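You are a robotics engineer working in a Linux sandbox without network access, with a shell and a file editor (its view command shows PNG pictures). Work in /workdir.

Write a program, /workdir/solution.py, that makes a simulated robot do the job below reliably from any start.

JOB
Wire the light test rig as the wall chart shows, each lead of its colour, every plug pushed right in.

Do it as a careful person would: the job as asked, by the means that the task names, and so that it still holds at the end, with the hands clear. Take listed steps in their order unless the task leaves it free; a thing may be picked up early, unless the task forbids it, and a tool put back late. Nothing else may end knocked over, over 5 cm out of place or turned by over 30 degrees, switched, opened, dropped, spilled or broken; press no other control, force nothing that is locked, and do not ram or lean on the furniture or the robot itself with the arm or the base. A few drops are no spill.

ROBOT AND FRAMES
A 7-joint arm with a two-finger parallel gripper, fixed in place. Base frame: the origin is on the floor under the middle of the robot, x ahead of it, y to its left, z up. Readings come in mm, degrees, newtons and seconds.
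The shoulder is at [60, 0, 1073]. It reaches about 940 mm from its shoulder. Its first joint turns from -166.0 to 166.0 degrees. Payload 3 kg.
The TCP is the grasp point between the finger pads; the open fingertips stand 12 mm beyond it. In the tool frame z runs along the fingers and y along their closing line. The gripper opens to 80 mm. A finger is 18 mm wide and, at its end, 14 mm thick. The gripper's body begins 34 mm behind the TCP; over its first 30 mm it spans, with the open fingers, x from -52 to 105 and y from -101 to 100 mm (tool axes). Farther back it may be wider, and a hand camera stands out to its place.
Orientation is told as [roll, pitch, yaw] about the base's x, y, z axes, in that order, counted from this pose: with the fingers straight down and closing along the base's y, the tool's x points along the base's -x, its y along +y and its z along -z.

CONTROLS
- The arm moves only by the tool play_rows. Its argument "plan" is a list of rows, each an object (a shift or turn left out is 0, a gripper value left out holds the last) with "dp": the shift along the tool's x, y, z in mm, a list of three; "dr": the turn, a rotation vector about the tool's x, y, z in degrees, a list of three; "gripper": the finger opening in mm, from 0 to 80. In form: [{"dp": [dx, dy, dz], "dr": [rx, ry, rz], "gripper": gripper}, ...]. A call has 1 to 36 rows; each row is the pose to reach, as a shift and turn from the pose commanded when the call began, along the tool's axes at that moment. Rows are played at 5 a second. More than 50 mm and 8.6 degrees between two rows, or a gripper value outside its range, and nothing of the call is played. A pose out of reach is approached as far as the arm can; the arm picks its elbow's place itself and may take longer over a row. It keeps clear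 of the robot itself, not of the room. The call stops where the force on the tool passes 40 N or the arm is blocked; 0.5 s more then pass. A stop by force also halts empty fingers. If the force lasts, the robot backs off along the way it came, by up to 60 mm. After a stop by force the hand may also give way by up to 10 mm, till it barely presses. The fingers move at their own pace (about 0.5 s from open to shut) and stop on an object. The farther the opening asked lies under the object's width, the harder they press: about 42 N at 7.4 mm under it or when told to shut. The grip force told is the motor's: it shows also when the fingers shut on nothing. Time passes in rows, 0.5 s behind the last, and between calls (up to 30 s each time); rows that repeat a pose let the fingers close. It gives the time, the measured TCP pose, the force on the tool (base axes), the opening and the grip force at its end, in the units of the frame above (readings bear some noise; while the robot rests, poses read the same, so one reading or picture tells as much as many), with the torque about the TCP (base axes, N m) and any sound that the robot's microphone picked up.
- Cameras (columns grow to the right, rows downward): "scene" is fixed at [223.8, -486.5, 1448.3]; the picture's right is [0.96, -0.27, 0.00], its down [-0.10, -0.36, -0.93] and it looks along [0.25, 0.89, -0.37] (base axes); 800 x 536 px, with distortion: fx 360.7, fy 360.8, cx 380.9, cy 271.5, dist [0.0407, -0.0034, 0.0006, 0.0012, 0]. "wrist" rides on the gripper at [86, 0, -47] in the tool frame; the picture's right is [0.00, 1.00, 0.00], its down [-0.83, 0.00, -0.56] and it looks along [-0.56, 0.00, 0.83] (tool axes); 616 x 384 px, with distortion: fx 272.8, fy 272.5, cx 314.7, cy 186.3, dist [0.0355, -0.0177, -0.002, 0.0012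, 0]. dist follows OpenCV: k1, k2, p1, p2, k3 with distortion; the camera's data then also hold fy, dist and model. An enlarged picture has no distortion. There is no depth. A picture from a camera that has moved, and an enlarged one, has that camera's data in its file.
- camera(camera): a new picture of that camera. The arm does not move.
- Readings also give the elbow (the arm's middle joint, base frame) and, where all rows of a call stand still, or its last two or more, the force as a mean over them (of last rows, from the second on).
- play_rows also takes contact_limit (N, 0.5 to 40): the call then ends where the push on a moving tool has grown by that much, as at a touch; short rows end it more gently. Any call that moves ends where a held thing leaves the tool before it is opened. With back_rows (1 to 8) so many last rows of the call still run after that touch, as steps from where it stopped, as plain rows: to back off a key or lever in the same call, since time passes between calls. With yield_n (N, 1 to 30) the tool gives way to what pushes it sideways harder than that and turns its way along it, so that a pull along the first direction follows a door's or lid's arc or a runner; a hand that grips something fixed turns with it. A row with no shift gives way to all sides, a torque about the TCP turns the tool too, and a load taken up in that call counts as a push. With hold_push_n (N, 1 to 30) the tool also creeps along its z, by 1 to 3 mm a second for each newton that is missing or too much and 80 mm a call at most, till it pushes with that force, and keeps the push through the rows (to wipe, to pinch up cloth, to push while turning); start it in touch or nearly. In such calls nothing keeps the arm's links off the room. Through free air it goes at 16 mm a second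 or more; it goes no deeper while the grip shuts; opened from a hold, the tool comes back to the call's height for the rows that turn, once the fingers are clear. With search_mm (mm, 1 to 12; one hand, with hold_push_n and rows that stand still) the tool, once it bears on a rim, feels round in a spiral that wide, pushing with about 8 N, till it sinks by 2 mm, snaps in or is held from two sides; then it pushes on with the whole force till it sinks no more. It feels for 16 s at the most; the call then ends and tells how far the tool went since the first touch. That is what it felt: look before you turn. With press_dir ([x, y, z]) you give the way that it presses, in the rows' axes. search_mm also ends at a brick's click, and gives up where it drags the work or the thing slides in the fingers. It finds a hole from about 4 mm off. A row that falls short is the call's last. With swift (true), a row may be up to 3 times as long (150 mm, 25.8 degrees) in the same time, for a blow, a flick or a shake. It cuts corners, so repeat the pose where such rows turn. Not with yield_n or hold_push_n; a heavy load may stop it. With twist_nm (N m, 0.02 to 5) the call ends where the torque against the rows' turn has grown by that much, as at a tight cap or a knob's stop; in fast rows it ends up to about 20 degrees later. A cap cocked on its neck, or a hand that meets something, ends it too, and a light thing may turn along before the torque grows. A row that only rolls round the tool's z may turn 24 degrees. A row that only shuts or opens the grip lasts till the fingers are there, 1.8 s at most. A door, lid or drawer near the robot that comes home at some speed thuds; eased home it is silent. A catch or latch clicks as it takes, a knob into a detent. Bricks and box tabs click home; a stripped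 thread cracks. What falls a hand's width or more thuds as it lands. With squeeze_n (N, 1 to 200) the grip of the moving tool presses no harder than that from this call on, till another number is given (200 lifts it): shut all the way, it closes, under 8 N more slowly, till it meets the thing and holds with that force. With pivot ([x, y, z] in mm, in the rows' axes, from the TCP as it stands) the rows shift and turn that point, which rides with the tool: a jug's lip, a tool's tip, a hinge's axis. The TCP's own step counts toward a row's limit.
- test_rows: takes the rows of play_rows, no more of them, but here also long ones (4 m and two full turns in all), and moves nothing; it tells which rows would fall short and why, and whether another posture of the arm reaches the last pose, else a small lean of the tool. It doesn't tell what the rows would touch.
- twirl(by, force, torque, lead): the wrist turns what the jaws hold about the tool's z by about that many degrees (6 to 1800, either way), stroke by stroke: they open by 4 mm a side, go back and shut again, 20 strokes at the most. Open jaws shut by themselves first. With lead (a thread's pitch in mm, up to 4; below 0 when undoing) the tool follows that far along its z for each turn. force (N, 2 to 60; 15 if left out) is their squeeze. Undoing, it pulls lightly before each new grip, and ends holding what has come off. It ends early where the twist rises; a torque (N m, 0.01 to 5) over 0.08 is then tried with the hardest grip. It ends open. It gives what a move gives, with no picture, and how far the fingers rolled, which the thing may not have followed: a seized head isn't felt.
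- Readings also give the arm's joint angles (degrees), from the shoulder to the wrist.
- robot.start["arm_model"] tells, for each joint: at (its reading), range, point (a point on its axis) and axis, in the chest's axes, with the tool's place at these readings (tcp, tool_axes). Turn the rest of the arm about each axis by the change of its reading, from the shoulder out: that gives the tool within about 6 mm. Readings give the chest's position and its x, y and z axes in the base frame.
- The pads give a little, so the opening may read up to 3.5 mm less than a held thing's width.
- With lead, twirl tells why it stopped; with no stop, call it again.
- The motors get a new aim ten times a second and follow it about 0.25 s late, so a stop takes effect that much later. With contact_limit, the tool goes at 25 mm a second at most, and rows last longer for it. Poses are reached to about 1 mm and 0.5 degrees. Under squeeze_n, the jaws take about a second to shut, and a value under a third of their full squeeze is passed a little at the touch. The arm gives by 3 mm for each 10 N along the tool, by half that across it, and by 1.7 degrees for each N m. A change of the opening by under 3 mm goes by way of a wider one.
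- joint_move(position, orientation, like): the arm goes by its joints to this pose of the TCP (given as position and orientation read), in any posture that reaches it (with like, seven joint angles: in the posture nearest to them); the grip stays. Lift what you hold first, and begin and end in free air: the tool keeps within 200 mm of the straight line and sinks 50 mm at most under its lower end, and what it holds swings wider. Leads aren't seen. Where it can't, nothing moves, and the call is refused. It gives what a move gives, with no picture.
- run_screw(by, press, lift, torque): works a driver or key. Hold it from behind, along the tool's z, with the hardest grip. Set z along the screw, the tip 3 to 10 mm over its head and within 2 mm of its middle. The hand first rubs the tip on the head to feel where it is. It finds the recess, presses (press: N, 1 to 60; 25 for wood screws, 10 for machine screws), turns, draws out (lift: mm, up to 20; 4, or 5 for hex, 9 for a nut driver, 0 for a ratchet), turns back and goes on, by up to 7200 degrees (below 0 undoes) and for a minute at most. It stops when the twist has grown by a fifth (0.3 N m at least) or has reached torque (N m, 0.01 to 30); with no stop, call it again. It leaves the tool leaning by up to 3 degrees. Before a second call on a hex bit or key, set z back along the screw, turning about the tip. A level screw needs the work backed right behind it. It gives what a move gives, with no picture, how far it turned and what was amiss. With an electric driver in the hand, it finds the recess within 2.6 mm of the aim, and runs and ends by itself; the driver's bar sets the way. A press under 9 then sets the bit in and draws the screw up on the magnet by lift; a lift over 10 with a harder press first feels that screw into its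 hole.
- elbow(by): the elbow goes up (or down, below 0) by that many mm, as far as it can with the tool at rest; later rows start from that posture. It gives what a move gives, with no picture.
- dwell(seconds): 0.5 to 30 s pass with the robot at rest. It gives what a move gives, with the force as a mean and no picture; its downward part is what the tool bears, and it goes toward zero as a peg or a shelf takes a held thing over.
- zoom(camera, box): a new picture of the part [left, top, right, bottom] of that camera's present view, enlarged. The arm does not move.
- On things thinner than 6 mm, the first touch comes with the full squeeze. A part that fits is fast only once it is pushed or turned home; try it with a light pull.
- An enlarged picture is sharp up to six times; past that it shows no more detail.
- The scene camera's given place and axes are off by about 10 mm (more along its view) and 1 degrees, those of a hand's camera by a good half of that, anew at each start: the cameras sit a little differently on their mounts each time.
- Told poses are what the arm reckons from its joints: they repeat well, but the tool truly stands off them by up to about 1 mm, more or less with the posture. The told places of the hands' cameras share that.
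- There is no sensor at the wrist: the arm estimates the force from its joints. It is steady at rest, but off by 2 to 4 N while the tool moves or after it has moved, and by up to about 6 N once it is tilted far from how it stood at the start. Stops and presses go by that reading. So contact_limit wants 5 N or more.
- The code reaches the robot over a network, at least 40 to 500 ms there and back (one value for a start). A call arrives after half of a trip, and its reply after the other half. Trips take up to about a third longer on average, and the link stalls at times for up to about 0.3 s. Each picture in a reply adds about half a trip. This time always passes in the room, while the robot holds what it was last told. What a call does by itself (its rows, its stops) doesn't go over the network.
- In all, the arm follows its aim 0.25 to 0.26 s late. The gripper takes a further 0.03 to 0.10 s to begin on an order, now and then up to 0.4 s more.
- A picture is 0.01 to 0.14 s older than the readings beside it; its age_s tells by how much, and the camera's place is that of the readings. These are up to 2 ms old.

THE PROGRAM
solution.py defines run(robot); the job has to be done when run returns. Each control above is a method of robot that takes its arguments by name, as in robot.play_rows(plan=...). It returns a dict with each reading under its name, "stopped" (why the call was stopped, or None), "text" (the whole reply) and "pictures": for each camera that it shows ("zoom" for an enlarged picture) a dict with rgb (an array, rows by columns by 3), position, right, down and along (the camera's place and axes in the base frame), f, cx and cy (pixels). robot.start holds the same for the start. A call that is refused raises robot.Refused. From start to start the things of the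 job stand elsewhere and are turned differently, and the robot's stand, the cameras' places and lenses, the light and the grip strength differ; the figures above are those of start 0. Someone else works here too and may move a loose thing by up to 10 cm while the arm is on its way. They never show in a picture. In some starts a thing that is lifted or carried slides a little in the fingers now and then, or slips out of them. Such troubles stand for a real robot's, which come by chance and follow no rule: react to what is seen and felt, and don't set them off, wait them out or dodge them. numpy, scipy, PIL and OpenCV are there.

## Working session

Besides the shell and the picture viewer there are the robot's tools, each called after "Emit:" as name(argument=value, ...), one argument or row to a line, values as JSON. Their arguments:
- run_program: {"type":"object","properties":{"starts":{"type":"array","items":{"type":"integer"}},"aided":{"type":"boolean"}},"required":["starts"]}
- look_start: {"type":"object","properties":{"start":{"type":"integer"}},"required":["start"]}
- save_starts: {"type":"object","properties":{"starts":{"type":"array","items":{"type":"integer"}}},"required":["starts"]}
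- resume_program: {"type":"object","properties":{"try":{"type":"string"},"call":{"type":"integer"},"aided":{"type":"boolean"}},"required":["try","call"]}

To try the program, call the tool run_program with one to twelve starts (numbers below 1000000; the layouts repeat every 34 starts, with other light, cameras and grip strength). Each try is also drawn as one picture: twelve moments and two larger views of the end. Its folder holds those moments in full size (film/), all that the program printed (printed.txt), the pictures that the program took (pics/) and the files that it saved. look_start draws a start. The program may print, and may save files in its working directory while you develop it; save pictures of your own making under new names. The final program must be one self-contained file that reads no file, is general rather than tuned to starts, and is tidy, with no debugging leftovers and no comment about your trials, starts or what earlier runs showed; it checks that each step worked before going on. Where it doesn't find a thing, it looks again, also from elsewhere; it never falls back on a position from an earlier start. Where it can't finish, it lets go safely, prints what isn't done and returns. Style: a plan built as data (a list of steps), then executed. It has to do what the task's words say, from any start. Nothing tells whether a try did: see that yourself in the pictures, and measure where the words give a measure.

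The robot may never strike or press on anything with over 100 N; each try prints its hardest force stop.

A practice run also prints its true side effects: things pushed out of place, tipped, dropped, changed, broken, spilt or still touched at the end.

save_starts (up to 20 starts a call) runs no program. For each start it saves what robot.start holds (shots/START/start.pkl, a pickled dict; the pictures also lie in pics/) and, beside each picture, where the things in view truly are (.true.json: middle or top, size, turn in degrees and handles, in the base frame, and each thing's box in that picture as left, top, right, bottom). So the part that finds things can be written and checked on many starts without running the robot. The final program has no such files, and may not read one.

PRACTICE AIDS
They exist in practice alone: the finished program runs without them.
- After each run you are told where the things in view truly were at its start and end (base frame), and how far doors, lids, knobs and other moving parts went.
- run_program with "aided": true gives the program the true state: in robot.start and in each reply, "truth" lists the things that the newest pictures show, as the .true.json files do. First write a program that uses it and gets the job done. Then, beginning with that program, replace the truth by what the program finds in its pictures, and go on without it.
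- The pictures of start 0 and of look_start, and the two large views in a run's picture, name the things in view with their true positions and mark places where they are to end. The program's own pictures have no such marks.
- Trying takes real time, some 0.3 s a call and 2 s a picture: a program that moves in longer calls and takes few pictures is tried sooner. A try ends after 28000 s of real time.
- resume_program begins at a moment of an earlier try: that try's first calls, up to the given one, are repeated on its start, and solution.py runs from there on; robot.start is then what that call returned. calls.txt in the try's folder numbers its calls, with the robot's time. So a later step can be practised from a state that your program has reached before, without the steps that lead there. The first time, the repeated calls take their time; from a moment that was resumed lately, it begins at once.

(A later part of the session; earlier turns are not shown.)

```bash
cd /workdir && cat src/40_bench.py
```

```text
# ---------------------------------------------------------------- seeing the leads

def patch(along, across):
    """Spots that fill a rectangle of a plug's own plane, and its mirror image beyond the axis."""
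    spots = np.add.outer(*(np.linspace(a, b, int((b - a) / 2.5) + 2) * k for (a, b), k in ((along, 1), (across, 1j))))
    return np.r_[spots.ravel(), spots.ravel().conj()]


# Where a plug shows its colour or black, and where it does not: weight, colour (else its own), spots.
PLUG_LOOKS = [(1.0, None, patch((-13, 13), (1, 6))), (-0.5, None, patch((-13, 13), (8.5, 10.5))),
              (-0.3, None, patch((15.5, 18), (1, 6))), (-0.3, None, patch((-21, -17), (5.5, 7.5))),
              (0.4, "black", patch((-23, -16), (0.5, 2))), (-0.3, "black", patch((16, 22), (0.5, 2))),
              (0.2, None, patch((-29, -26), (0.5, 1)))]
REAR_LOOKS = [(0.5, None, patch((-14.5, -12), (4, 6))), (-0.4, None, patch((-20.5, -18), (5, 7))),
              (0.5, "black", patch((-23, -18), (0.5, 2))), (0.2, None, patch((-30, -27), (0.5, 1)))]


@dataclass(eq=False)
class Plug:
    """A plug's middle and the way that its tip points, as complex numbers s + n j."""
    colour: str
    spot: complex
    way: complex
    likeness: float = 0.0

    @property
    def tail(self):
        return self.spot - self.way * PLUG_LENGTH / 2

    def overlaps(self, other):
        mine, theirs = (plug.spot + plug.way * np.arange(-12, 13, 3) for plug in (self, other))
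        return np.abs(mine[:, None] - theirs).min() < 9


class TopView:
    """A picture redrawn as a map of the bench with 1 mm cells, and split by the leads' colours."""

    def __init__(self, view, rig):
        self.view, self.rig, self.corner = view, rig, complex(BENCH_LEFT, BENCH_FRONT)
        self.nadir = rig.spot_of(view.place)
        spots = np.add.outer(1j * np.arange(BENCH_FRONT, 0), np.arange(BENCH_LEFT, BENCH_RIGHT))
        points = rig.at(spots, PLUG_RADIUS)
        self.seen = cv2.erode(view.sample(points, view.unhidden()), disc(3), borderValue=0).astype(np.float32)
        rgb = view.sample(points)
        rgb[self.seen == 0] = np.median(rgb[self.seen > 0], axis=0)
        ground = cv2.resize(cv2.medianBlur(rgb[::3, ::3].copy(), 21), rgb.shape[1::-1])
        ratio = rgb / cv2.GaussianBlur(ground.astype(np.float32) + 1, (0, 0), 5)
        purity = ratio - np.maximum(np.roll(ratio, 1, -1), np.roll(ratio, 2, -1))
        matt = cv2.morphologyEx(ratio.max(-1), cv2.MORPH_OPEN, disc(2))
        paints = [*np.moveaxis((purity - 0.06) / (0.5, 0.22, 0.33), -1, 0),
                  (0.65 - matt) / 0.3 - 6 * np.maximum(purity.max(-1) - 0.06, 0)]
        self.paint = {colour: np.clip(paint, 0, 1) * self.seen for colour, paint in zip(COLOURS, paints)}

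    def read(self, layer, spots):
        cells = np.asarray(spots) - self.corner
        return ndimage.map_coordinates(layer, [cells.imag.ravel(), cells.real.ravel()], order=1).reshape(cells.shape)

    def lowered(self, spots):
        """Where things at the sockets' height show on this map."""
        height = self.rig.local(self.view.place)[2]
        return self.nadir + (spots - self.nadir) * (height - PLUG_RADIUS) / (height - SOCKET_Z)

    def socket_plug(self, colour, seat):
        """The plug whose rear stands out of a socket; its likeness is low if the socket is empty."""
        spots = seat + np.add.outer(np.arange(-2, 2.1, 1.0), 1j * np.arange(-11, 5, 0.5)).ravel()
        scores = sum(weight * self.read(self.paint[paint or colour], self.lowered(spots[:, None] + 1j * shape)).mean(1)
                     for weight, paint, shape in REAR_LOOKS)
        return Plug(colour, spots[scores.argmax()], 1j, scores.max())

    def as_shown(self, plug):
        """A plug in a socket, put where its cable begins on this map."""
        return replace(plug, spot=self.lowered(plug.tail) + plug.spot - plug.tail)

    def likeness(self, colour, spots, ways):
        return sum(weight * self.read(self.paint[paint or colour], spots[:, None] + ways[:, None] * shape).mean(1)
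                   for weight, paint, shape in PLUG_LOOKS)

    def fit(self, colour, spot):
        """The plug near a spot that is most like what the map shows."""
        way = 1.0
        for shift, turns in ((4, np.arange(0, 360, 15)), (1.5, np.arange(-12, 13, 4)), (0.5, np.arange(-3, 4, 1))):
            steps = shift * np.arange(-2, 3)
            a, b, turn = (grid.ravel() for grid in np.meshgrid(steps, steps[1:-1], turns))
            ways = way * np.exp(1j * np.radians(turn))
            spots = spot + ways * (a + 1j * b)
            scores = self.likeness(colour, spots, ways)
            spot, way = spots[scores.argmax()], ways[scores.argmax()]
        return Plug(colour, spot, way, scores.max())

    def plugs(self, colour, reach):
        """The loose plugs of a colour within `reach` to either side of the camera."""
        depth = cv2.distanceTransform((self.paint[colour] > 0.4).astype(np.uint8), cv2.DIST_L2, 5)
        depth[:, np.abs(np.arange(BENCH_LEFT, BENCH_RIGHT) - self.nadir.real) > reach] = 0
        found = []
        while depth.max() > 4:
            row, column = np.unravel_index(depth.argmax(), depth.shape)
            found.append(self.fit(colour, self.corner + complex(column, row)))
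            middle = found[-1].spot - self.corner
            for x, y in ((column, row), (middle.real, middle.imag)):
                cv2.circle(depth, (int(x), int(y)), 9, 0, -1)
        return found

    def follow(self, plug, length):
        """The likeliest courses of a plug's cable: for each step their spots, ways, costs and parents."""
        cable = np.maximum(cv2.GaussianBlur(self.paint[plug.colour], (0, 0), 0.7), 0.6 * (1 - self.seen))
        turns = np.radians([-30, -18, -9, -4, 0, 4, 9, 18, 30])
        steps = [(np.array([plug.tail]), np.array([-plug.way]), np.zeros(1), np.zeros(1, int))]
        for _ in range(int(length / CABLE_STEP)):
            spots, ways, costs, _ = steps[-1]
            ways = ways[:, None] * np.exp(1j * turns)
            spots = spots[:, None] + ways * CABLE_STEP
            costs = (costs[:, None] + 1 - self.read(cable, spots) + 3 * turns ** 2).ravel()
            spots, ways, order = spots.ravel(), ways.ravel(), costs.argsort()
            cells = np.round(spots / 2.5) + 1000 * np.round(np.angle(ways) / 0.2)
            kept = order[np.sort(np.unique(cells[order], return_index=True)[1])[:400]]
            steps.append((spots[kept], ways[kept], costs[kept], kept // len(turns)))
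        return steps

    def link_costs(self, plugs):
        """For each two plugs, how unlike one cable the best course between them is."""
        table = np.full((len(plugs), len(plugs)), 60.0)
        for i, plug in enumerate(plugs):
            for spots, ways, costs, _ in self.follow(plug, 400)[int(240 / CABLE_STEP):]:
                for j, other in enumerate(plugs):
                    arrival = costs + np.abs(spots - other.tail) / 3 + 2 * np.abs(ways - other.way)
                    table[i, j] = min(table[i, j], arrival.min())
        return np.minimum(table, table.T)


def likeliest_pairs(plugs, link_costs, known_pairs):
    """Pair plugs of one colour by their cables' courses, by lying side by side and by lying as before."""
    def cost(i, j):
        a, b = plugs[i], plugs[j]
        across = (b.spot - a.spot) / a.way
        side_by_side = abs(a.way - b.way) < 0.3 and abs(across.real) < 12 and 35 < abs(across.imag) < 70
        as_before = any(abs(a.spot - c.spot) + abs(b.spot - d.spot) < 40
                        for pair in known_pairs for c, d in (pair, pair[::-1]))
        return link_costs[i, j] - 8 * side_by_side - 12 * as_before

    pairings = {tuple(sorted(tuple(sorted(pair)) for pair in zip(order[::2], order[1::2])))
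                for order in itertools.permutations(range(len(plugs)))}
    best = min(pairings, key=lambda pairing: sum(cost(i, j) for i, j in pairing))
    return [(plugs[i], plugs[j]) for i, j in best if cost(i, j) < 35]


class Survey:
    """The plugs in the sockets and on the bench, and the room between the leads, from top views."""

    def __init__(self, tops, seats):
        self.tops, self.read = tops, tops[0].read
        found = {socket: self.top_over(spot).socket_plug(colour, spot) for socket, (colour, spot) in seats.items()}
        self.inserted = {socket: plug for socket, plug in found.items() if plug.likeness > 0.6}
        sighted = [(plug.likeness - abs(plug.spot - top.nadir) / 2000, plug)
                   for top in tops for colour in COLOURS for plug in top.plugs(colour, 175)
                   if not any(plug.overlaps(top.as_shown(other)) for other in self.inserted.values())]
        self.loose = []
        for _, plug in sorted(sighted, key=lambda sighting: -sighting[0]):
            if plug.likeness > 0.85 and not any(plug.overlaps(other) for other in self.loose):
                self.loose.append(plug)
        columns = np.arange(BENCH_LEFT, BENCH_RIGHT)
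        nearest = np.argmin([np.abs(columns - top.nadir.real) + 1000 * (1 - top.seen) for top in tops], 0)
        self.cover = {colour: np.choose(nearest, [top.paint[colour] > least for top in tops]).astype(np.float32)
                      for colour, least in zip(COLOURS, (0.4, 0.4, 0.4, 0.75))}
        self.clutter = np.max(list(self.cover.values()), 0)
        for plug in self.loose:
            ends = [plug.spot + plug.way * along - tops[0].corner for along in (-8, 8)]
            cv2.line(self.clutter, *((round(end.real), round(end.imag)) for end in ends), 4.0, 11)
        self.room = cv2.distanceTransform((self.clutter == 0).astype(np.uint8), cv2.DIST_L2, 5)

    def top_over(self, spot):
        return min(self.tops, key=lambda top: abs(top.nadir - spot))

    def foreign(self, plug, spots):
        """How much of other things than the plug itself lies at some spots."""
        own = (spots - plug.spot) / plug.way
        on_plug = (np.abs(own.imag) < np.interp(own.real, (-30, -18, 17, 17.1), (6, 10, 10, 4), left=0)) \
            & (own.real < PLUG_LENGTH / 2 + 2)
        across = sum(self.read(self.cover[colour], spots[on_plug]).sum()
                     for colour in COLOURS if colour not in (plug.colour, "black"))
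        return across + self.read(self.clutter, spots[~on_plug]).sum()
```

```bash
cd /workdir && cat src/50_grasp.py src/60_job.py
```

```text
# ---------------------------------------------------------------- choosing grasps

FINGER_REACH, FINGER_WIDTH, FINGER_THICKNESS = 12.0, 18.0, 14.0
PLUGGING_LEAN = 16.0                  # keeps the hand off the bulbs and the camera off the bench
PLUGGING_ALONG = -6.0                 # the fingers hold the rear of the plug's body
WRIST_RANGE = (-108.0, 198.0)         # the hand's headings, counted from the arm's own direction


def lattice(low, high, pitch=14.0):
    return np.array(list(itertools.product(*(np.linspace(a, b, int((b - a) / pitch) + 2)
                                             for a, b in zip(low, high)))))


# The hand in tool axes: its body, the block on its front, the camera and the wrist.
HAND = np.vstack([lattice((-28, -101, -100), (28, 101, -34)), lattice((-52, -16, -77), (-29, 16, -43)),
                  lattice((30, -18, -75), (105, 18, -43)), lattice((-50, -50, -270), (50, 50, -100), 40)])
FINGER = np.vstack([corners((-9, 0, -10), (9, FINGER_THICKNESS, FINGER_REACH)), corners((-10, 0, -34), (10, 26, -25))])

# What stands about, in the rig frame: the boxes, the knob, the bulbs, the wall and what adjoins the bench.
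FIXTURES = [((-378, 0, 0), (315, WALL, 77)), ((-250, 20, 0), (-210, 60, 90)), ((72, 20, 0), (302, 60, 142)),
            ((-900, WALL, 0), (900, WALL + 200, 900)), ((BENCH_RIGHT + 6, -500, 0), (900, WALL, 100))]


@dataclass
class Grasp:
    """How the hand is put on a plug. Facing 1 has the camera over the cable, -1 over the tip."""
    plug: Plug
    facing: int
    lean: float
    along: float
    aside: float = 0.0
    skew: float = 0.0
    gap: float = 6.0
    lift: float = 0.7
    cost: float = 0.0

    @property
    def opening(self):
        skew = np.radians(abs(self.skew))
        return 2 * PLUG_RADIUS / np.cos(skew) + FINGER_WIDTH * np.tan(skew) + 2 * (self.gap + abs(self.aside))

    @property
    def rise(self):
        """The TCP's height over the plug's axis."""
        lean = np.radians(abs(self.lean))
        return FINGER_REACH * np.cos(lean) + FINGER_WIDTH / 2 * np.sin(lean) + self.lift - PLUG_RADIUS

    @property
    def way(self):
        return self.plug.way * self.facing * np.exp(1j * np.radians(self.skew))

    @property
    def spot(self):
        return self.plug.spot + self.plug.way * self.along + 1j * self.way * self.aside

    def holding(self, plug):
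        """The same hold once the fingers have lined the plug up, with the plug somewhere else."""
        return replace(self, plug=plug, aside=0.0, skew=0.0, gap=5.0)


def natural_swing(plug, goal, anchor):
    """The turn that points a plug at the boxes without ever pointing it back along its own lead."""
    direct = np.angle(1j / plug.way, deg=True)
    now, then = plug.spot - anchor, goal - anchor
    swing = np.angle(then / now, deg=True) + np.angle(1j / then, deg=True) - np.angle(plug.way / now, deg=True)
    return float(direct if abs(direct) < 100 else swing)


class Planner:
    """Finds grasps and resting places that the wrist can reach and that leave the hand clear."""

    def __init__(self, arm, rig, survey, seated):
        self.arm, self.rig, self.survey = arm, rig, survey
        self.blocks = np.array(FIXTURES + [((s - 8, -42, 30), (s + 8, 0, 51)) for s in seated], float)

    def pose(self, grasp):
        """The hand's pose for a grasp, with the heading as the wrist would wind to it."""
        place = self.rig.at(grasp.spot, PLUG_RADIUS + grasp.rise)
        middle = self.arm.azimuth(place) + np.mean(WRIST_RANGE)
        return Pose(place, middle + wrap(self.rig.heading_of(grasp.way) - middle), grasp.lean)

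    def clear(self, pose, opening):
        finger = FINGER + (0, opening / 2, 0)
        points = self.rig.local(pose.place + np.vstack([HAND, finger, finger * (1, -1, 1)]) @ pose.axes.T)[:, None]
        return np.maximum(self.blocks[:, 0] - points, points - self.blocks[:, 1]).max(-1).min() > 4

    def feasible(self, grasp, spare=0.0):
        pose = self.pose(grasp)
        winding = pose.heading - self.arm.azimuth(pose.place)
        return WRIST_RANGE[0] + spare <= winding <= WRIST_RANGE[1] - spare and self.clear(pose, grasp.opening)

    def in_the_way(self, grasp):
        """The area of other things that the fingers would land on or sweep up."""
        reach = grasp.opening / 2 + FINGER_THICKNESS + 2
        zone = np.add.outer(np.arange(-12, 13, 1.5), 1j * np.arange(-reach, reach, 1.5))
        return 1.5 ** 2 * self.survey.foreign(grasp.plug, grasp.spot + grasp.way * zone)

    def way_out(self, grasp):
        """The shift that draws a plug's tip from under a cable before it is lifted."""
        zone = np.add.outer(np.arange(12, 30.0), 1j * np.arange(-13, 14.0))
        if self.survey.foreign(grasp.plug, grasp.plug.spot + grasp.plug.way * zone) < 10:
            return np.zeros(3)
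        back = -bearing(self.rig.heading_of(grasp.plug.way))
        return back * next((far for far in (30, 20, 10) if self.clear(self.pose(grasp).shifted(far * back), 14)), 0)

    def best(self, grasps, extra):
        """The cheapest feasible one of some grasps, or None."""
        rated = [replace(grasp, cost=extra(grasp) + (abs(grasp.skew) + abs(grasp.aside)) / 30 + (6 - grasp.gap) / 20)
                 for grasp in grasps if grasp.opening <= 80]
        return next((grasp for grasp in sorted(rated, key=lambda grasp: grasp.cost) if self.feasible(grasp)), None)

    def for_plugging(self, plug, swing, curl_cost):
        def extra(grasp):
            curls = abs(self.rig.heading - self.pose(grasp).heading - swing) > 180
            return self.in_the_way(grasp) / 7 + curl_cost * curls

        return self.best((Grasp(plug, 1, PLUGGING_LEAN, PLUGGING_ALONG, aside, skew, gap) for aside, skew, gap in
                          itertools.product((0, -8, 8, -16, 16), (0, -10, 10, -20, 20), (6, 3.5))), extra)

    def for_shifting(self, plug, swing, high):
        """A grasp to lay a plug somewhere handier. A high one passes over cables that lie beside it."""
        def extra(grasp):
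            pose = self.pose(grasp)
            end = pose.heading + swing - self.arm.azimuth(pose.place)
            short = max(WRIST_RANGE[0] - end, end - WRIST_RANGE[1], 0)
            crowding = self.in_the_way(grasp) / (60 if grasp.lift > 4 else 7)
            return crowding + grasp.lift / 8 + abs(grasp.along) / 30 + max(short - 75, 0) / 20

        return self.best((Grasp(plug, facing, 0.0, along, aside, skew, 5.0, lift)
                          for facing, along, aside, skew, lift in
                          itertools.product((1, -1), (0, -7, 7, -14, 14), (0, -14, 14, -27, 27),
                                            (0, -15, 15, -30, 30), (4.3,) if high else (1.0, 4.3))), extra)

    def resting_place(self, grasp, heading, swing, goal, anchor):
        """Where to lay a held plug so that it can be taken up for plugging; `swing` is its turn to come."""
        options = []
        spots = np.add.outer(np.arange(BENCH_LEFT + 60, BENCH_RIGHT - 110, 15.0),
                             1j * np.arange(BENCH_FRONT + 60, -90, 15.0)).ravel()
        costs = np.maximum(40 - self.survey.read(self.survey.room, spots), 0) / 12 \
            + np.abs(spots - grasp.plug.spot) / 200 + np.abs(spots - goal) / 400 \
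            + np.maximum(np.abs(spots - anchor) - 240, 0) / 25 + np.maximum(70 - np.abs(spots - anchor), 0) / 25
        for left in np.arange(0, abs(swing) + 15, 15.0) * np.sign(swing):
            options += [(cost + abs(abs(left) - 45) / 120, spot, left) for cost, spot in zip(costs, spots)]
        for _, spot, left in sorted(options, key=lambda option: option[0]):
            laid = grasp.holding(Plug(grasp.plug.colour, spot, 1j * np.exp(-1j * np.radians(left))))
            if abs(self.pose(laid).heading - heading - (swing - left)) < 90 and self.feasible(laid) \
                    and self.feasible(Grasp(laid.plug, 1, PLUGGING_LEAN, PLUGGING_ALONG), 20):
                return laid
        return None


# ---------------------------------------------------------------- the job

SEATED_OUT = 12.5                     # how far a seated plug's middle stands before the boxes
CARRY_HEIGHTS, CLEAR_Z = (50.0, 75.0, 115.0), 165.0
SHIFT_COST, STUCK_COST = 1.5, 8.0
MOVES_PER_LEAD, ROUNDS = 9, 3

# Places of the hand camera in the rig frame, with its turn from the rig's heading and its tilt.
SOCKET_LOOKS = [(120, -170, 215, 0, 44), (-130, -170, 215, 0, 44), (-290, -170, 215, -40, 42),
                (-100, -150, 225, -40, 25), (170, -150, 225, 40, 25), (-60, -150, 215, 40, 42)]
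CHART_LOOKS = [(-40, -190, 330, 0, 66), (0, -210, 290, 0, 74), (-90, -220, 340, 0, 64)]
BENCH_LOOKS = [(-260, -178, 365, 0, 12), (-20, -178, 365, 0, 12), (220, -178, 365, 0, 12)]


class Crowded(Trouble):
    """Something lies under or between the fingers."""


@dataclass
class Move:
    """One plug's way toward its socket. The anchor is where its cable ends."""
    cost: float
    plug: Plug
    socket: str
    anchor: complex
    swing: float
    grasp: Grasp = None
    plugs_in: bool = False


class Wiring:
    def __init__(self, robot):
        self.robot, self.arm = robot, Arm(robot)
        self.eye = Eye(self.arm)
        self.rig = self.survey = self.held = None
        self.sockets, self.sightings, self.leads, self.known_pairs = dict(SOCKETS), [], [], []
        self.seated, self.fresh = set(), False

    # ---- looking

    def look_from(self, s, n, z, turn, tilt):
        self.arm.go(self.eye.pose_for(self.rig.world(s, n, z), self.rig.heading + turn, tilt), opening=80)
        self.arm.raise_elbow()
        return self.eye.look()

    def room_views(self):
        yield from (View(picture) for picture in self.robot.start["pictures"].values())
        for azimuth in (70, 25, -20, -65):
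            place = self.arm.shoulder + 380 * bearing(azimuth) + 80 * UP
            self.arm.go(self.eye.pose_for(place, azimuth, 45))
            yield self.eye.look()
            yield View(self.robot.camera(camera="scene")["pictures"]["scene"])

    def find_rig(self):
        for view in self.room_views():
            for self.rig in rig_guesses(view, self.arm.shoulder)[:1]:
                closer = rig_guesses(self.look_from(SOCKETS["green IN"], -230, 340, 0, 40), self.arm.shoulder)
                if closer:
                    self.rig = replace(closer[0], heading=wrap(closer[0].heading))
                    return
        raise Trouble("the rig is not to be seen")

    def fit_rig(self, height, doubt):
        level = replace(self.rig, origin=np.r_[self.rig.origin[:2], height])
        self.rig, self.sockets, self.eye.mount, misfit = adjust(self.sightings, level, self.eye.mount, doubt)
        return misfit

    def find_sockets(self):
        for look in SOCKET_LOOKS * 2:
            view = self.look_from(*look)
            marks = socket_marks(view, self.rig, 25 if self.sightings else 60)
            if len(marks) >= 4:
                self.sightings.append((view, marks))
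                misfit = self.fit_rig(USUAL_BENCH_HEIGHT, 5)
                if misfit > 1:
                    self.sightings.clear()
                if len(self.sightings) == len(SOCKET_LOOKS):
                    return
        if len(self.sightings) < 3:
            raise Trouble("the sockets are not to be made out")

    def read_chart(self):
        for look in CHART_LOOKS:
            self.leads = sorted(charted_leads(self.look_from(*look), self.rig),
                                key=lambda lead: SOCKETS[lead.sockets[1]])
            if self.leads:
                return
        raise Trouble("the chart is not to be read")

    def look_over_bench(self, aside=0.0):
        near = self.rig.spot_of(self.arm.pose.place).real
        looks = BENCH_LOOKS if near < BENCH_LOOKS[1][0] else BENCH_LOOKS[::-1]
        seats = {socket: (lead.colour, self.seat_of(socket))
                 for lead in self.leads for socket in lead.sockets if socket in self.seated}
        self.survey = Survey([TopView(self.look_from(s + aside, *rest), self.rig) for s, *rest in looks], seats)
        self.seated, self.fresh = set(self.survey.inserted), True

    def feel_bench(self):
        """Touch a free spot of the bench: its height settles those of the plugs and the sockets."""
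        self.look_over_bench()
        spots = np.add.outer(np.arange(-250, 200, 10.0), 1j * np.arange(BENCH_FRONT + 35, -100, 10.0)).ravel()
        spot = spots[np.argmax(np.minimum(self.survey.read(self.survey.room, spots), 70) - np.abs(spots + 150j) / 20)]
        touch = Pose(self.rig.at(spot, FINGER_REACH), self.rig.heading)
        self.arm.go(touch.shifted(100 * UP), touch.shifted(10 * UP), opening=20)
        reached = self.arm.move(touch.shifted(-8 * UP), step=1.2, contact_limit=6)
        height = self.arm.pose.place[2] - FINGER_REACH
        self.arm.go(touch.shifted(100 * UP))
        if reached or abs(height - self.rig.origin[2]) > 6:
            raise Trouble("the bench was not felt where it was seen")
        self.fit_rig(height, 0.1)
        self.fresh = False

    # ---- choosing

    def seat_of(self, socket):
        return complex(self.sockets[socket], -SEATED_OUT)

    def loose_ends(self, lead):
        """The lead's plugs that lie on the bench."""
        unfinished = [other for other in self.leads
                      if other.colour == lead.colour and not self.seated.issuperset(other.sockets)]
        taken = [socket for other in unfinished for socket in other.sockets if socket in self.seated]
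        loose = [plug for plug in self.survey.loose if plug.colour == lead.colour][:2 * len(unfinished) - len(taken)]
        if len(unfinished) == 1 or not loose:
            return loose
        top = self.survey.top_over(np.mean([plug.spot for plug in loose] + [self.seat_of(lead.sockets[0])]))
        fixed = {socket: top.as_shown(self.survey.inserted[socket]) for socket in taken}
        ends = [*fixed.values(), *loose]
        self.known_pairs = likeliest_pairs(ends, top.link_costs(ends), self.known_pairs)
        for socket in self.seated.intersection(lead.sockets):
            return [mate for plug, mate in self.known_pairs if plug is fixed[socket] and mate in loose]
        return min((pair for pair in self.known_pairs if pair[0] in loose),
                   key=lambda pair: pair[0].spot.real + pair[1].spot.real, default=[])

    def planner(self, survey=None):
        return Planner(self.arm, self.rig, survey or self.survey, [self.sockets[socket] for socket in self.seated])

    def rate(self, planner, lead, plug, socket, anchor, crowded=False):
        """The cheapest move that brings a plug into, or nearer to, a socket."""
        swing = natural_swing(plug, self.seat_of(socket) - 40j, anchor)
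        span = abs(self.sockets[lead.sockets[1]] - self.sockets[lead.sockets[0]])
        grasp = None if crowded else planner.for_plugging(plug, swing, 1 + span / 100)
        if grasp and grasp.cost < SHIFT_COST:
            return Move(grasp.cost, plug, socket, anchor, swing, grasp, True)
        grasp = planner.for_shifting(plug, swing, crowded)
        return Move(SHIFT_COST + grasp.cost if grasp else STUCK_COST, plug, socket, anchor, swing, grasp)

    def choose_move(self, lead, crowded):
        planner, ends = self.planner(), self.loose_ends(lead)
        free = [socket for socket in lead.sockets if socket not in self.seated]
        if len(ends) < len(free):
            raise Trouble("a plug is not to be seen")
        tails = {socket: self.seat_of(socket) - 0.5j * PLUG_LENGTH for socket in lead.sockets}
        if len(free) == 1:
            anchor, = (tails[socket] for socket in lead.sockets if socket in self.seated)
            return self.rate(planner, lead, ends[0], free[0], anchor, crowded)
        options = []
        for (plug, mate), (socket, other) in itertools.product(*map(itertools.permutations, (ends, free))):
            move = self.rate(planner, lead, plug, socket, mate.tail, crowded)
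            stretch = abs(mate.tail - tails[socket])
            later = 0.6 if stretch > 350 else self.rate(planner, lead, mate, other, tails[socket]).cost
            options.append((move.cost + 0.8 * later + stretch / 2000, move))
        return min(options, key=lambda option: option[0])[1]

    def look_closer(self, lead, move, crowded):
        """Look at the plug from right above, with the wrist already wound, and settle the move."""
        plug, heading = move.plug, self.planner().pose(move.grasp).heading
        self.arm.go(self.eye.pose_for(self.rig.at(plug.spot - 18 * move.grasp.way, 225), heading, 26), opening=70)
        top = TopView(self.eye.look(), self.rig)
        seen = top.fit(plug.colour, plug.spot)
        if seen.likeness < 0.85 or abs(seen.spot - plug.spot) > 12 or abs(seen.way - plug.way) > 0.4:
            raise Trouble("the plug no longer lies where it was seen")
        planner = self.planner(Survey([top], {}))
        return planner, self.rate(planner, lead, seen, move.socket, move.anchor, crowded)

    # ---- handling

    def rise(self):
        """Take the hand up from whatever it is near."""
        _, n, z = self.rig.local(self.arm.pose.place)
        if z < CLEAR_Z:
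            back = -self.rig.axes[1] * np.clip(n + 50, 0, 30)
            self.arm.go(self.arm.pose.shifted(back + 45 * UP), self.arm.pose.shifted(back + (CLEAR_Z - z) * UP))

    def pick(self, planner, grasp):
        pose = planner.pose(grasp)
        self.arm.go(pose.shifted(130 * UP), pose.shifted(24 * UP), opening=grasp.opening, step=30)
        self.arm.move(pose, step=3, contact_limit=7)
        if self.arm.pose.place[2] > pose.place[2] + 1.8:
            raise Crowded("a finger came down on something")
        if not 11 < self.arm.grip(0) < 14.2:
            self.arm.grip(grasp.opening)
            raise Crowded("the fingers did not close on the plug alone")
        self.held = grasp
        out = planner.way_out(grasp) + 2 * UP
        self.arm.go(pose.shifted(2 * UP), pose.shifted(out), pose.shifted(out + 30 * UP), step=12)

    def carry(self, goal):
        """Turn the held plug over the open bench, as low as is clear, and bring it over a pose."""
        start, planner = self.arm.pose, self.planner()
        here, there = (self.rig.spot_of(pose.place) for pose in (start, goal))
        middle = complex((here + there).real / 2, min((here + there).imag / 2, -170))
        for height in CARRY_HEIGHTS:
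            way = [Pose(self.rig.at(here, height), start.heading, start.lean),
                   Pose(self.rig.at(middle, height), start.heading + 0.7 * (goal.heading - start.heading), goal.lean),
                   replace(goal, place=self.rig.at(there, max(height, self.rig.local(goal.place)[2])))]
            if all(planner.clear(pose, 14) for a, b in zip(way, way[1:]) for pose in a.toward(b, 15, 8)):
                break
        self.arm.go(*way, step=25)
        if self.arm.width < 11:
            raise Trouble("the plug slipped in the fingers")

    def lay_down(self, move):
        planner, grasp = self.planner(), self.held
        swing = move.swing - (self.arm.pose.heading - planner.pose(grasp).heading) - grasp.skew
        laid = planner.resting_place(grasp, self.arm.pose.heading, swing, self.seat_of(move.socket), move.anchor)
        pose = planner.pose(laid or grasp)
        self.carry(pose)
        self.arm.go(pose.shifted(20 * UP), step=25)
        self.arm.move(pose.shifted(0.5 * UP), step=3, contact_limit=7)
        self.let_go()

    def let_go(self):
        self.arm.grip(2 * PLUG_RADIUS + 10)
        self.held = None
        self.rise()

    def insert(self, socket):
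        grasp, inward = self.held, self.rig.axes[1]
        home = Pose(self.rig.at(self.seat_of(socket) + 1j * grasp.along, SOCKET_Z + grasp.rise),
                    self.rig.heading, grasp.lean)
        self.carry(home.shifted(-65 * inward + 25 * UP))
        self.arm.go(home.shifted(-35 * inward + 20 * UP), home.shifted(-22 * inward), step=15)
        self.arm.move(home.shifted(4 * inward), step=2.5, contact_limit=6)
        reply = self.arm.play([{}] * 10, hold_push_n=20, search_mm=5, press_dir=(self.arm.axes.T @ inward).tolist())
        if "snap" not in reply.get("heard", "") and (home.place - self.arm.pose.place) @ inward > 2:
            self.arm.go(home.shifted(-45 * inward), step=10)
            raise Trouble("the plug did not go in")
        self.seated.add(socket)
        self.let_go()

    def wire(self, lead):
        """Move the lead's plugs until both are seen in their sockets."""
        trouble = None
        for count in range(MOVES_PER_LEAD):
            move, crowded = None, isinstance(trouble, Crowded)
            try:
                if not self.fresh:
                    self.look_over_bench(aside=(35, 0, -35)[count % 3] if trouble else 0)
                if self.seated.issuperset(lead.sockets):
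                    return
                self.fresh = False
                move = self.choose_move(lead, crowded)
                if move.grasp:
                    planner, move = self.look_closer(lead, move, crowded)
                if not move.grasp:
                    raise Trouble("the hand has no room at the plug")
                self.pick(planner, move.grasp)
                self.insert(move.socket) if move.plugs_in else self.lay_down(move)
                trouble = None
            except Trouble as error:
                trouble = error
                print(f"{lead}: {error}; looking again")
                self.recover(move)

    def recover(self, move):
        if self.held and self.arm.width > 2:
            try:
                return self.lay_down(move)
            except Trouble:
                pass
        self.let_go() if self.held else self.rise()


def run(robot):
    job = Wiring(robot)
    job.find_rig()
    job.find_sockets()
    job.read_chart()
    job.feel_bench()
    for lead in job.leads * ROUNDS:
        job.wire(lead)
    print("not done:", [str(lead) for lead in job.leads if not job.seated.issuperset(lead.sockets)])
    return job
```

```bash
cd /workdir && cat src/30_rig.py src/35_chart.py dev/debug.py dev/extra1.py dev/build.sh dev/brief.sh dev/lib.py dev/sv.py; ls runs
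```

```text
# ---------------------------------------------------------------- finding the rig

def rig_guesses(view, shoulder):
    """Rig frames that would explain a row of a red, a green and a blue lamp, best first."""
    tint, lamps = tints(cv2.GaussianBlur(view.rgb, (0, 0), 1)), []
    for i, least in enumerate((0.5, 0.25, 0.3)):
        mask = cv2.morphologyEx((tint[..., i] > least).astype(np.uint8), cv2.MORPH_OPEN, disc(2.9))
        _, _, stats, middles = cv2.connectedComponentsWithStats(mask)
        places = view.at_height(middles, USUAL_BENCH_HEIGHT + 60)
        depths = (places - view.place) @ view.axes[2]
        areas = stats[:, cv2.CC_STAT_AREA] * (depths / view.focal[0]) ** 2
        lamps.append(places[1:][((depths > 0) & (areas > 1500) & (areas < 25000))[1:]])
    guesses = []
    for red, green, blue in itertools.product(*lamps):
        misfit = abs(np.linalg.norm(blue - red) - (SOCKETS["blue IN"] - SOCKETS["red IN"])) \
            + 2 * np.linalg.norm((red + blue) / 2 - green)
        middle = Frame((red + green + blue) / 3, heading_of(blue - red) + 90)
        rig = Frame(middle.world(-SOCKETS["green IN"], -BOX_DEPTH / 2, -60), middle.heading)
        s, n, _ = rig.local(shoulder)
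        if misfit < 90 and abs(s) < 400 and -900 < n < -450:
            guesses.append((misfit + abs(s) / 10 + abs(n) / 10, rig))
    return [rig for _, rig in sorted(guesses, key=lambda guess: guess[0])]


def dark_discs(view, rig):
    """The pixels of the socket-sized dark discs on the boxes' fronts."""
    scale = 0.5
    along, up = np.meshgrid(np.arange(-420, 360, scale), np.arange(-5, 90, scale))
    points = rig.world(along, 0, up)
    shade = view.sample(points, view.rgb.max(2).astype(np.float32))
    smooth = cv2.GaussianBlur(shade, (0, 0), 1 / scale)
    around = cv2.erode(smooth, disc(7.5 / scale) - np.pad(disc(6 / scale), 3))
    contrast = (around - smooth) / (around + 10) * cv2.erode(view.sample(points, view.unhidden()), disc(8 / scale))
    pixels = []
    for peak in zip(*np.nonzero((contrast > 0.2) & (contrast == cv2.dilate(contrast, disc(6 / scale))))):
        depth = around[peak] - smooth[peak]
        dark = np.clip((around[peak] - shade) / depth - 0.3, 0, 0.4) / 0.4
        dark *= np.hypot(along - along[peak], up - up[peak]) < 5
        if 15 < dark.sum() * scale ** 2 < 60:
            pixels.append(view.pixel(np.tensordot(dark, points, 2) / dark.sum()))
    return np.reshape(pixels, (-1, 2))


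def socket_marks(view, rig, slack):
    """Name the dark discs by the sockets' spacing; they may lie `slack` off their due places."""
    pixels, built, best, marks = dark_discs(view, rig), np.array(list(SOCKETS.values())), 0, {}
    if len(pixels) < 2:
        return marks
    seen = rig.local(view.at_height(pixels, rig.origin[2] + SOCKET_Z)) @ (1, 1j, 0)
    for (i, j), (a, b) in itertools.product(itertools.permutations(range(len(seen)), 2),
                                            itertools.combinations(range(len(built)), 2)):
        stretch = (seen[j] - seen[i]) / (built[b] - built[a])
        due = seen[i] + stretch * (built - built[a])
        off = np.abs(due[:, None] - seen)
        found = (off.min(1) < 3) & (np.abs(due - built) < slack)
        score = found.sum() - np.abs(due - built).mean() / (4 * slack)
        if abs(stretch - 1) < 0.15 and score > best:
            best = score
            marks = {name: pixels[k] for name, k, hit in zip(SOCKETS, off.argmin(1), found) if hit}
    return marks


def adjust(sightings, rig, mount, height_doubt):
    """Fit the rig's frame, its sockets' places and the camera's mount to all socket sightings."""
    names, built = list(SOCKETS), np.array(list(SOCKETS.values()))

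    def unpack(x):
        return Frame(rig.origin + x[6:9], rig.heading + x[9]), built + x[10:]

    def misfit(x):
        frame, places = unpack(x)
        terms = [x[:3] / 20, x[3:6] / 2, [x[8] / height_doubt], [x[9] / 30], x[10:] / 2]
        for view, marks in sightings:
            view.correct(x[:6])
            for name, pixel in marks.items():
                point = frame.world(places[names.index(name)], 0, SOCKET_Z)
                terms.append((view.pixel(point) - pixel) / view.focal * np.linalg.norm(point - view.place))
        return np.concatenate(terms)

    fit = optimize.least_squares(misfit, np.r_[mount, np.zeros(4 + len(names))], loss="soft_l1", f_scale=0.7)
    frame, places = unpack(fit.x)
    return frame, dict(zip(names, places)), fit.x[:6], float(np.sqrt(np.mean(misfit(fit.x)[8 + len(names):] ** 2)))


# ---------------------------------------------------------------- reading the chart

@dataclass(frozen=True)
class Lead:
    colour: str
    sockets: tuple

    def __str__(self):
        return f"{self.colour} lead from {self.sockets[0]} to {self.sockets[1]}"


def charted_leads(view, rig):
    """The leads that the chart shows: a wire drops from each socket and meets its mate at its foot."""
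    along, up = np.meshgrid(np.arange(-400, 400, 0.5), np.arange(420, 110, -0.5))
    points = rig.world(along, WALL, up)
    rgb = view.sample(points).astype(np.float32)
    paper = cv2.morphologyEx(cv2.GaussianBlur(rgb, (0, 0), 1), cv2.MORPH_CLOSE, np.ones((1, 25), np.uint8))
    ratio = rgb / (paper + 1)
    ink = (ratio.min(-1) < 0.62) * cv2.erode(view.sample(points, view.unhidden()), np.ones((1, 25), np.uint8))
    upright = cv2.morphologyEx(ink, cv2.MORPH_OPEN, np.ones((20, 1), np.uint8))
    counts = (np.diff(upright.astype(int), axis=1) > 0).sum(1)
    band = np.nonzero(ndimage.binary_erosion(counts == len(SOCKETS), iterations=12))[0]
    if not len(band):
        return []
    row, wires = band[-1], []
    for (columns,), name in zip(ndimage.find_objects(ndimage.label(upright[row])[0]), SOCKETS):
        column = (columns.start + columns.stop) // 2
        tint = tints(255 * ratio[row - 10:row + 10, column].mean(0))
        drawn = ndimage.binary_closing(upright[row - 20:, column - 6:column + 7].any(1), iterations=12)
        wires.append((COLOURS[tint.argmax()] if tint.max() > 0.15 else "black", drawn[20:].argmin(), name))
    leads = []
    while wires:
        colour, foot, name = wires.pop(0)
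        mates = [wire for wire in wires if wire[0] == colour and abs(wire[1] - foot) < 20]
        if not mates:
            return []
        wires.remove(mates[0])
        leads.append(Lead(colour, (name, mates[0][2])))
    return leads




import pickle, functools, time, traceback
_run=run; LOG=open('log.txt','w'); REC=dict(views=[],events=[]); CTX=dict(job=None,stack=[])
def log(*a):
    print(*a,file=LOG); LOG.flush()
def _c(z): return f"({z.real:.0f},{z.imag:.0f})"
def _plug(p): return f"{p.colour[0] if p.colour!='black' else 'k'}{_c(p.spot)}@{np.angle(p.way/1j,deg=True):.0f}"
def _truth(job,truth):
    out=[]
    for t in truth or []:
        if 'plug' in t['name']:
            s,n,z=job.rig.local(t['centre']); out.append((t['name'].split()[0],round(float(s),1),round(float(n),1),round(float(z),1),round(wrap(t['yaw']+90-job.rig.heading)),t.get('tilt')))
    return out
class Spy:
    def __init__(s,robot): s.r=robot; s.start=robot.start; s.Refused=robot.Refused; s.k=0; s.truth=None
    def __getattr__(s,name):
        def call(**kw):
            r=getattr(s.r,name)(**kw); s.k+=1; job=CTX['job']
            if 'truth' in r and r.get('pictures'): s.truth=r['truth']
            if name not in('camera','zoom') and job and job.rig:
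                p=job.rig.local(r['position']); opts={k:v for k,v in kw.items() if k not in('plan','press_dir')}
                f=np.array(r.get('mean force',r['ft_force']))@job.rig.axes.T
                extra={k:v for k,v in r.items() if k in('heard','the tool went since the first touch')}
                log(f"   #{s.k} t{r['clock']:.0f} {'/'.join(CTX['stack'][1:])} {name[:4]}{len(kw.get('plan',[]))} {opts or ''} at {p[0]:.1f},{p[1]:.1f},{p[2]:.1f} w{r['gripper_width']:.1f} f{np.round(f)} q{np.round(r['joint angles']).astype(int)}",r['stopped'] or '',extra or '')
                if kw.get('hold_push_n'): log('      TEXT',r['text'].replace('\n',' | '))
            return r
        return call
def traced(cls,name,after=None,before=None):
    f=getattr(cls,name)
    @functools.wraps(f)
    def g(self,*a,**k):
        CTX['job']=self; CTX['stack'].append(name)
        try:
            if before: before(self,*a)
            r=f(self,*a,**k)
            if after: after(self,r,*a)
            return r
        except Trouble as e:
            log('TROUBLE in',name,e); raise
        finally: CTX['stack'].pop()
    setattr(cls,name,g)
_vo=Eye.view_of
def _view_of(self,picture):
    v=_vo(self,picture); job=CTX['job']
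    if picture.get('rgb') is not self.lens['rgb']:
        d=dict(v.__dict__); d['rgb']=cv2.imencode('.png',v.rgb)[1]
        REC['views'].append(dict(view=d,stack=list(CTX['stack']),k=job.robot.k,rig=job.rig and (job.rig.origin,job.rig.heading),seated=list(job.seated),sockets=dict(job.sockets),truth=job.robot.truth,held=job.held and {**job.held.__dict__,'plug':job.held.plug.__dict__}))
    return v
Eye.view_of=_view_of
def a_survey(job,r,*a): log(f"SURVEY v{len(REC['views'])-1}",*[_plug(p)+f":{p.likeness:.2f}" for p in sorted(job.survey.loose,key=lambda p:p.spot.real)],'| IN',*[f"{k[:3]}{k[-2:]}:{p.likeness:.1f},{p.spot.imag+12.5:.0f}" for k,p in job.survey.inserted.items()])
def a_move(job,m,lead,*a):
    g=m.grasp; log('MOVE',m.socket,'PLUG' if m.plugs_in else 'SHIFT',f"cost {m.cost:.2f} swing {m.swing:.0f}",g and (_plug(g.plug),g.facing,g.along,g.aside,g.skew,g.gap,g.lift))
for n in ('find_rig','find_sockets','read_chart','wire','pick','carry','lay_down','let_go','insert','recover','rise','inspect','tug','check_seat','check_hold'):
    if hasattr(Wiring,n): traced(Wiring,n)
traced(Wiring,'feel_bench',lambda job,r:log('RIG',job.rig,job.eye.mount.round(2)))
traced(Wiring,'look_over_bench',a_survey); traced(Wiring,'choose_move',a_move); traced(Wiring,'look_closer',lambda job,r,*a:(LOG.write(f'  v{len(REC["views"])-1} '),a_move(job,r[1],None)))
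EXTRA
def run(robot):
    try: _run(Spy(robot))
    except Exception: log(traceback.format_exc()); print(traceback.format_exc())
    finally:
        job=CTX['job']; REC['rig']=(job.rig.origin,job.rig.heading); REC['sockets']=job.sockets
        pickle.dump(REC,open('rec.pkl','wb'))
_mv=Arm.move
def _move(self,*w,**k):
    job=CTX['job']
    if CTX['stack'][-1:]==['insert'] and k.get('contact_limit'):
        job.eye.view_of(job.robot.zoom(camera='wrist',box=[234,284,394,384])['pictures']['zoom'])
        tcp=job.rig.local(self.pose.place)
        log(f'   HELD v{len(REC["views"])-1}',[(t[4:],np.round(np.array(t[1:4])-tcp,1).tolist()) for t in _truth(job,job.robot.truth) if np.linalg.norm(np.array(t[1:4])-tcp)<25])
    return _mv(self,*w,**k)
Arm.move=_move
#!/bin/bash
cd /workdir
if [ "$1" = clean ]; then cat src/*.py > solution.py; else
(cat src/*.py; python - "$1" <<'P'
import sys
print(open('dev/debug.py').read().replace('EXTRA',open(sys.argv[1]).read() if sys.argv[1] else ''))
P
) > solution.py; fi
python -m py_compile solution.py && wc -l solution.py
#!/bin/bash
# brief view of a run's log
grep -E "SURVEY|MOVE|TROUBLE|HELD|hold_push|heard|Traceback|Error|RIG|NOTE" runs/$1/log.txt | grep -v TEXT | sed -E "s/np\.float64//g; s/stopped in row [0-9]+: //; s/; the commanded pose[^{]*//; s/\{'hold_push_n[^}]*\}//; s/the tool went since the first touch/went/; s/q\[[^]]*\]//; s/it sank and bears again, or is held from two sides/sank/" | cut -c1-${2:-260}
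import glob, pickle, json, sys, os
import numpy as np
np.set_printoptions(suppress=True,linewidth=200,precision=2)
for _f in sorted(glob.glob('/workdir/src/*.py')): exec(compile(open(_f).read(),_f,'exec'))
def mkview(d):
    v=View.__new__(View); v.__dict__.update(d); return v
def data(run):
    D=pickle.load(open(glob.glob(f'/workdir/runs/{run}/**/data.pkl',recursive=True)[0],'rb')); return D
def save(name,im): cv2.imwrite('/workdir/tmp/'+name+'.png',np.ascontiguousarray(im[...,::-1]))
def grid(ims,cols):
    ims=list(ims)
    while len(ims)%cols: ims.append(np.zeros_like(ims[0]))
    return np.vstack([np.hstack(ims[i:i+cols]) for i in range(0,len(ims),cols)])
def rec(run):
    R=pickle.load(open(f'/workdir/runs/{run}/rec.pkl','rb'))
    for x in R['views']:
        d=dict(x['view']); d['rgb']=cv2.imdecode(d['rgb'],1); x['v']=mkview(d); x['frame']=x['rig'] and Frame(*x['rig'])
    return R
def ortho(x,s0=-430,s1=400,n0=-340,n1=40,z=7,k=1.0,label=None):
    S,N=np.meshgrid(np.arange(s0,s1,1/k),np.arange(n1,n0,-1/k))
    im=x['v'].sample(x['frame'].world(S,N,z)).copy()
    if label is not None: cv2.putText(im,str(label),(4,im.shape[0]-6),0,.6,(255,255,0),1)
    return im
def mosaic(R,i,s0=-430,s1=400,n0=-340,n1=40,k=1.0):
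    xs=R['views'][i-2:i+1]; ims=[ortho(x,s0,s1,n0,n1,k=k) for x in xs]
    near=np.argmin([abs(np.arange(s0,s1,1/k)-x['frame'].local(x['v'].place)[0]) for x in xs],0)
    im=np.choose(near[None,:,None],ims).astype(np.uint8).copy(); cv2.putText(im,f"v{i}",(4,im.shape[0]-6),0,.6,(255,255,0),1); return im
def surveys(R):
    I=[i for i,x in enumerate(R['views']) if x['stack'][-1:]==['look_over_bench']]; return I[2::3]
exec(open('/workdir/dev/lib.py').read())
# sv.py run cols k s0 s1 [indices...]
R=rec(sys.argv[1]); cols=int(sys.argv[2]); k=float(sys.argv[3]); s0,s1=map(int,sys.argv[4:6])
I=[int(a) for a in sys.argv[6:]] or surveys(R)[1:]
save('a',grid([mosaic(R,i,s0,s1,k=k) if i in surveys(R) else ortho(R['views'][i],s0,s1,k=k,label=i) for i in I],cols))
003_start4
004_start4
005_start4
006_start1
006_start4
007_start0
007_start12
007_start15
007_start16
007_start2
007_start23
007_start26
007_start33
007_start6
007_start7
008_start1
008_start4
```

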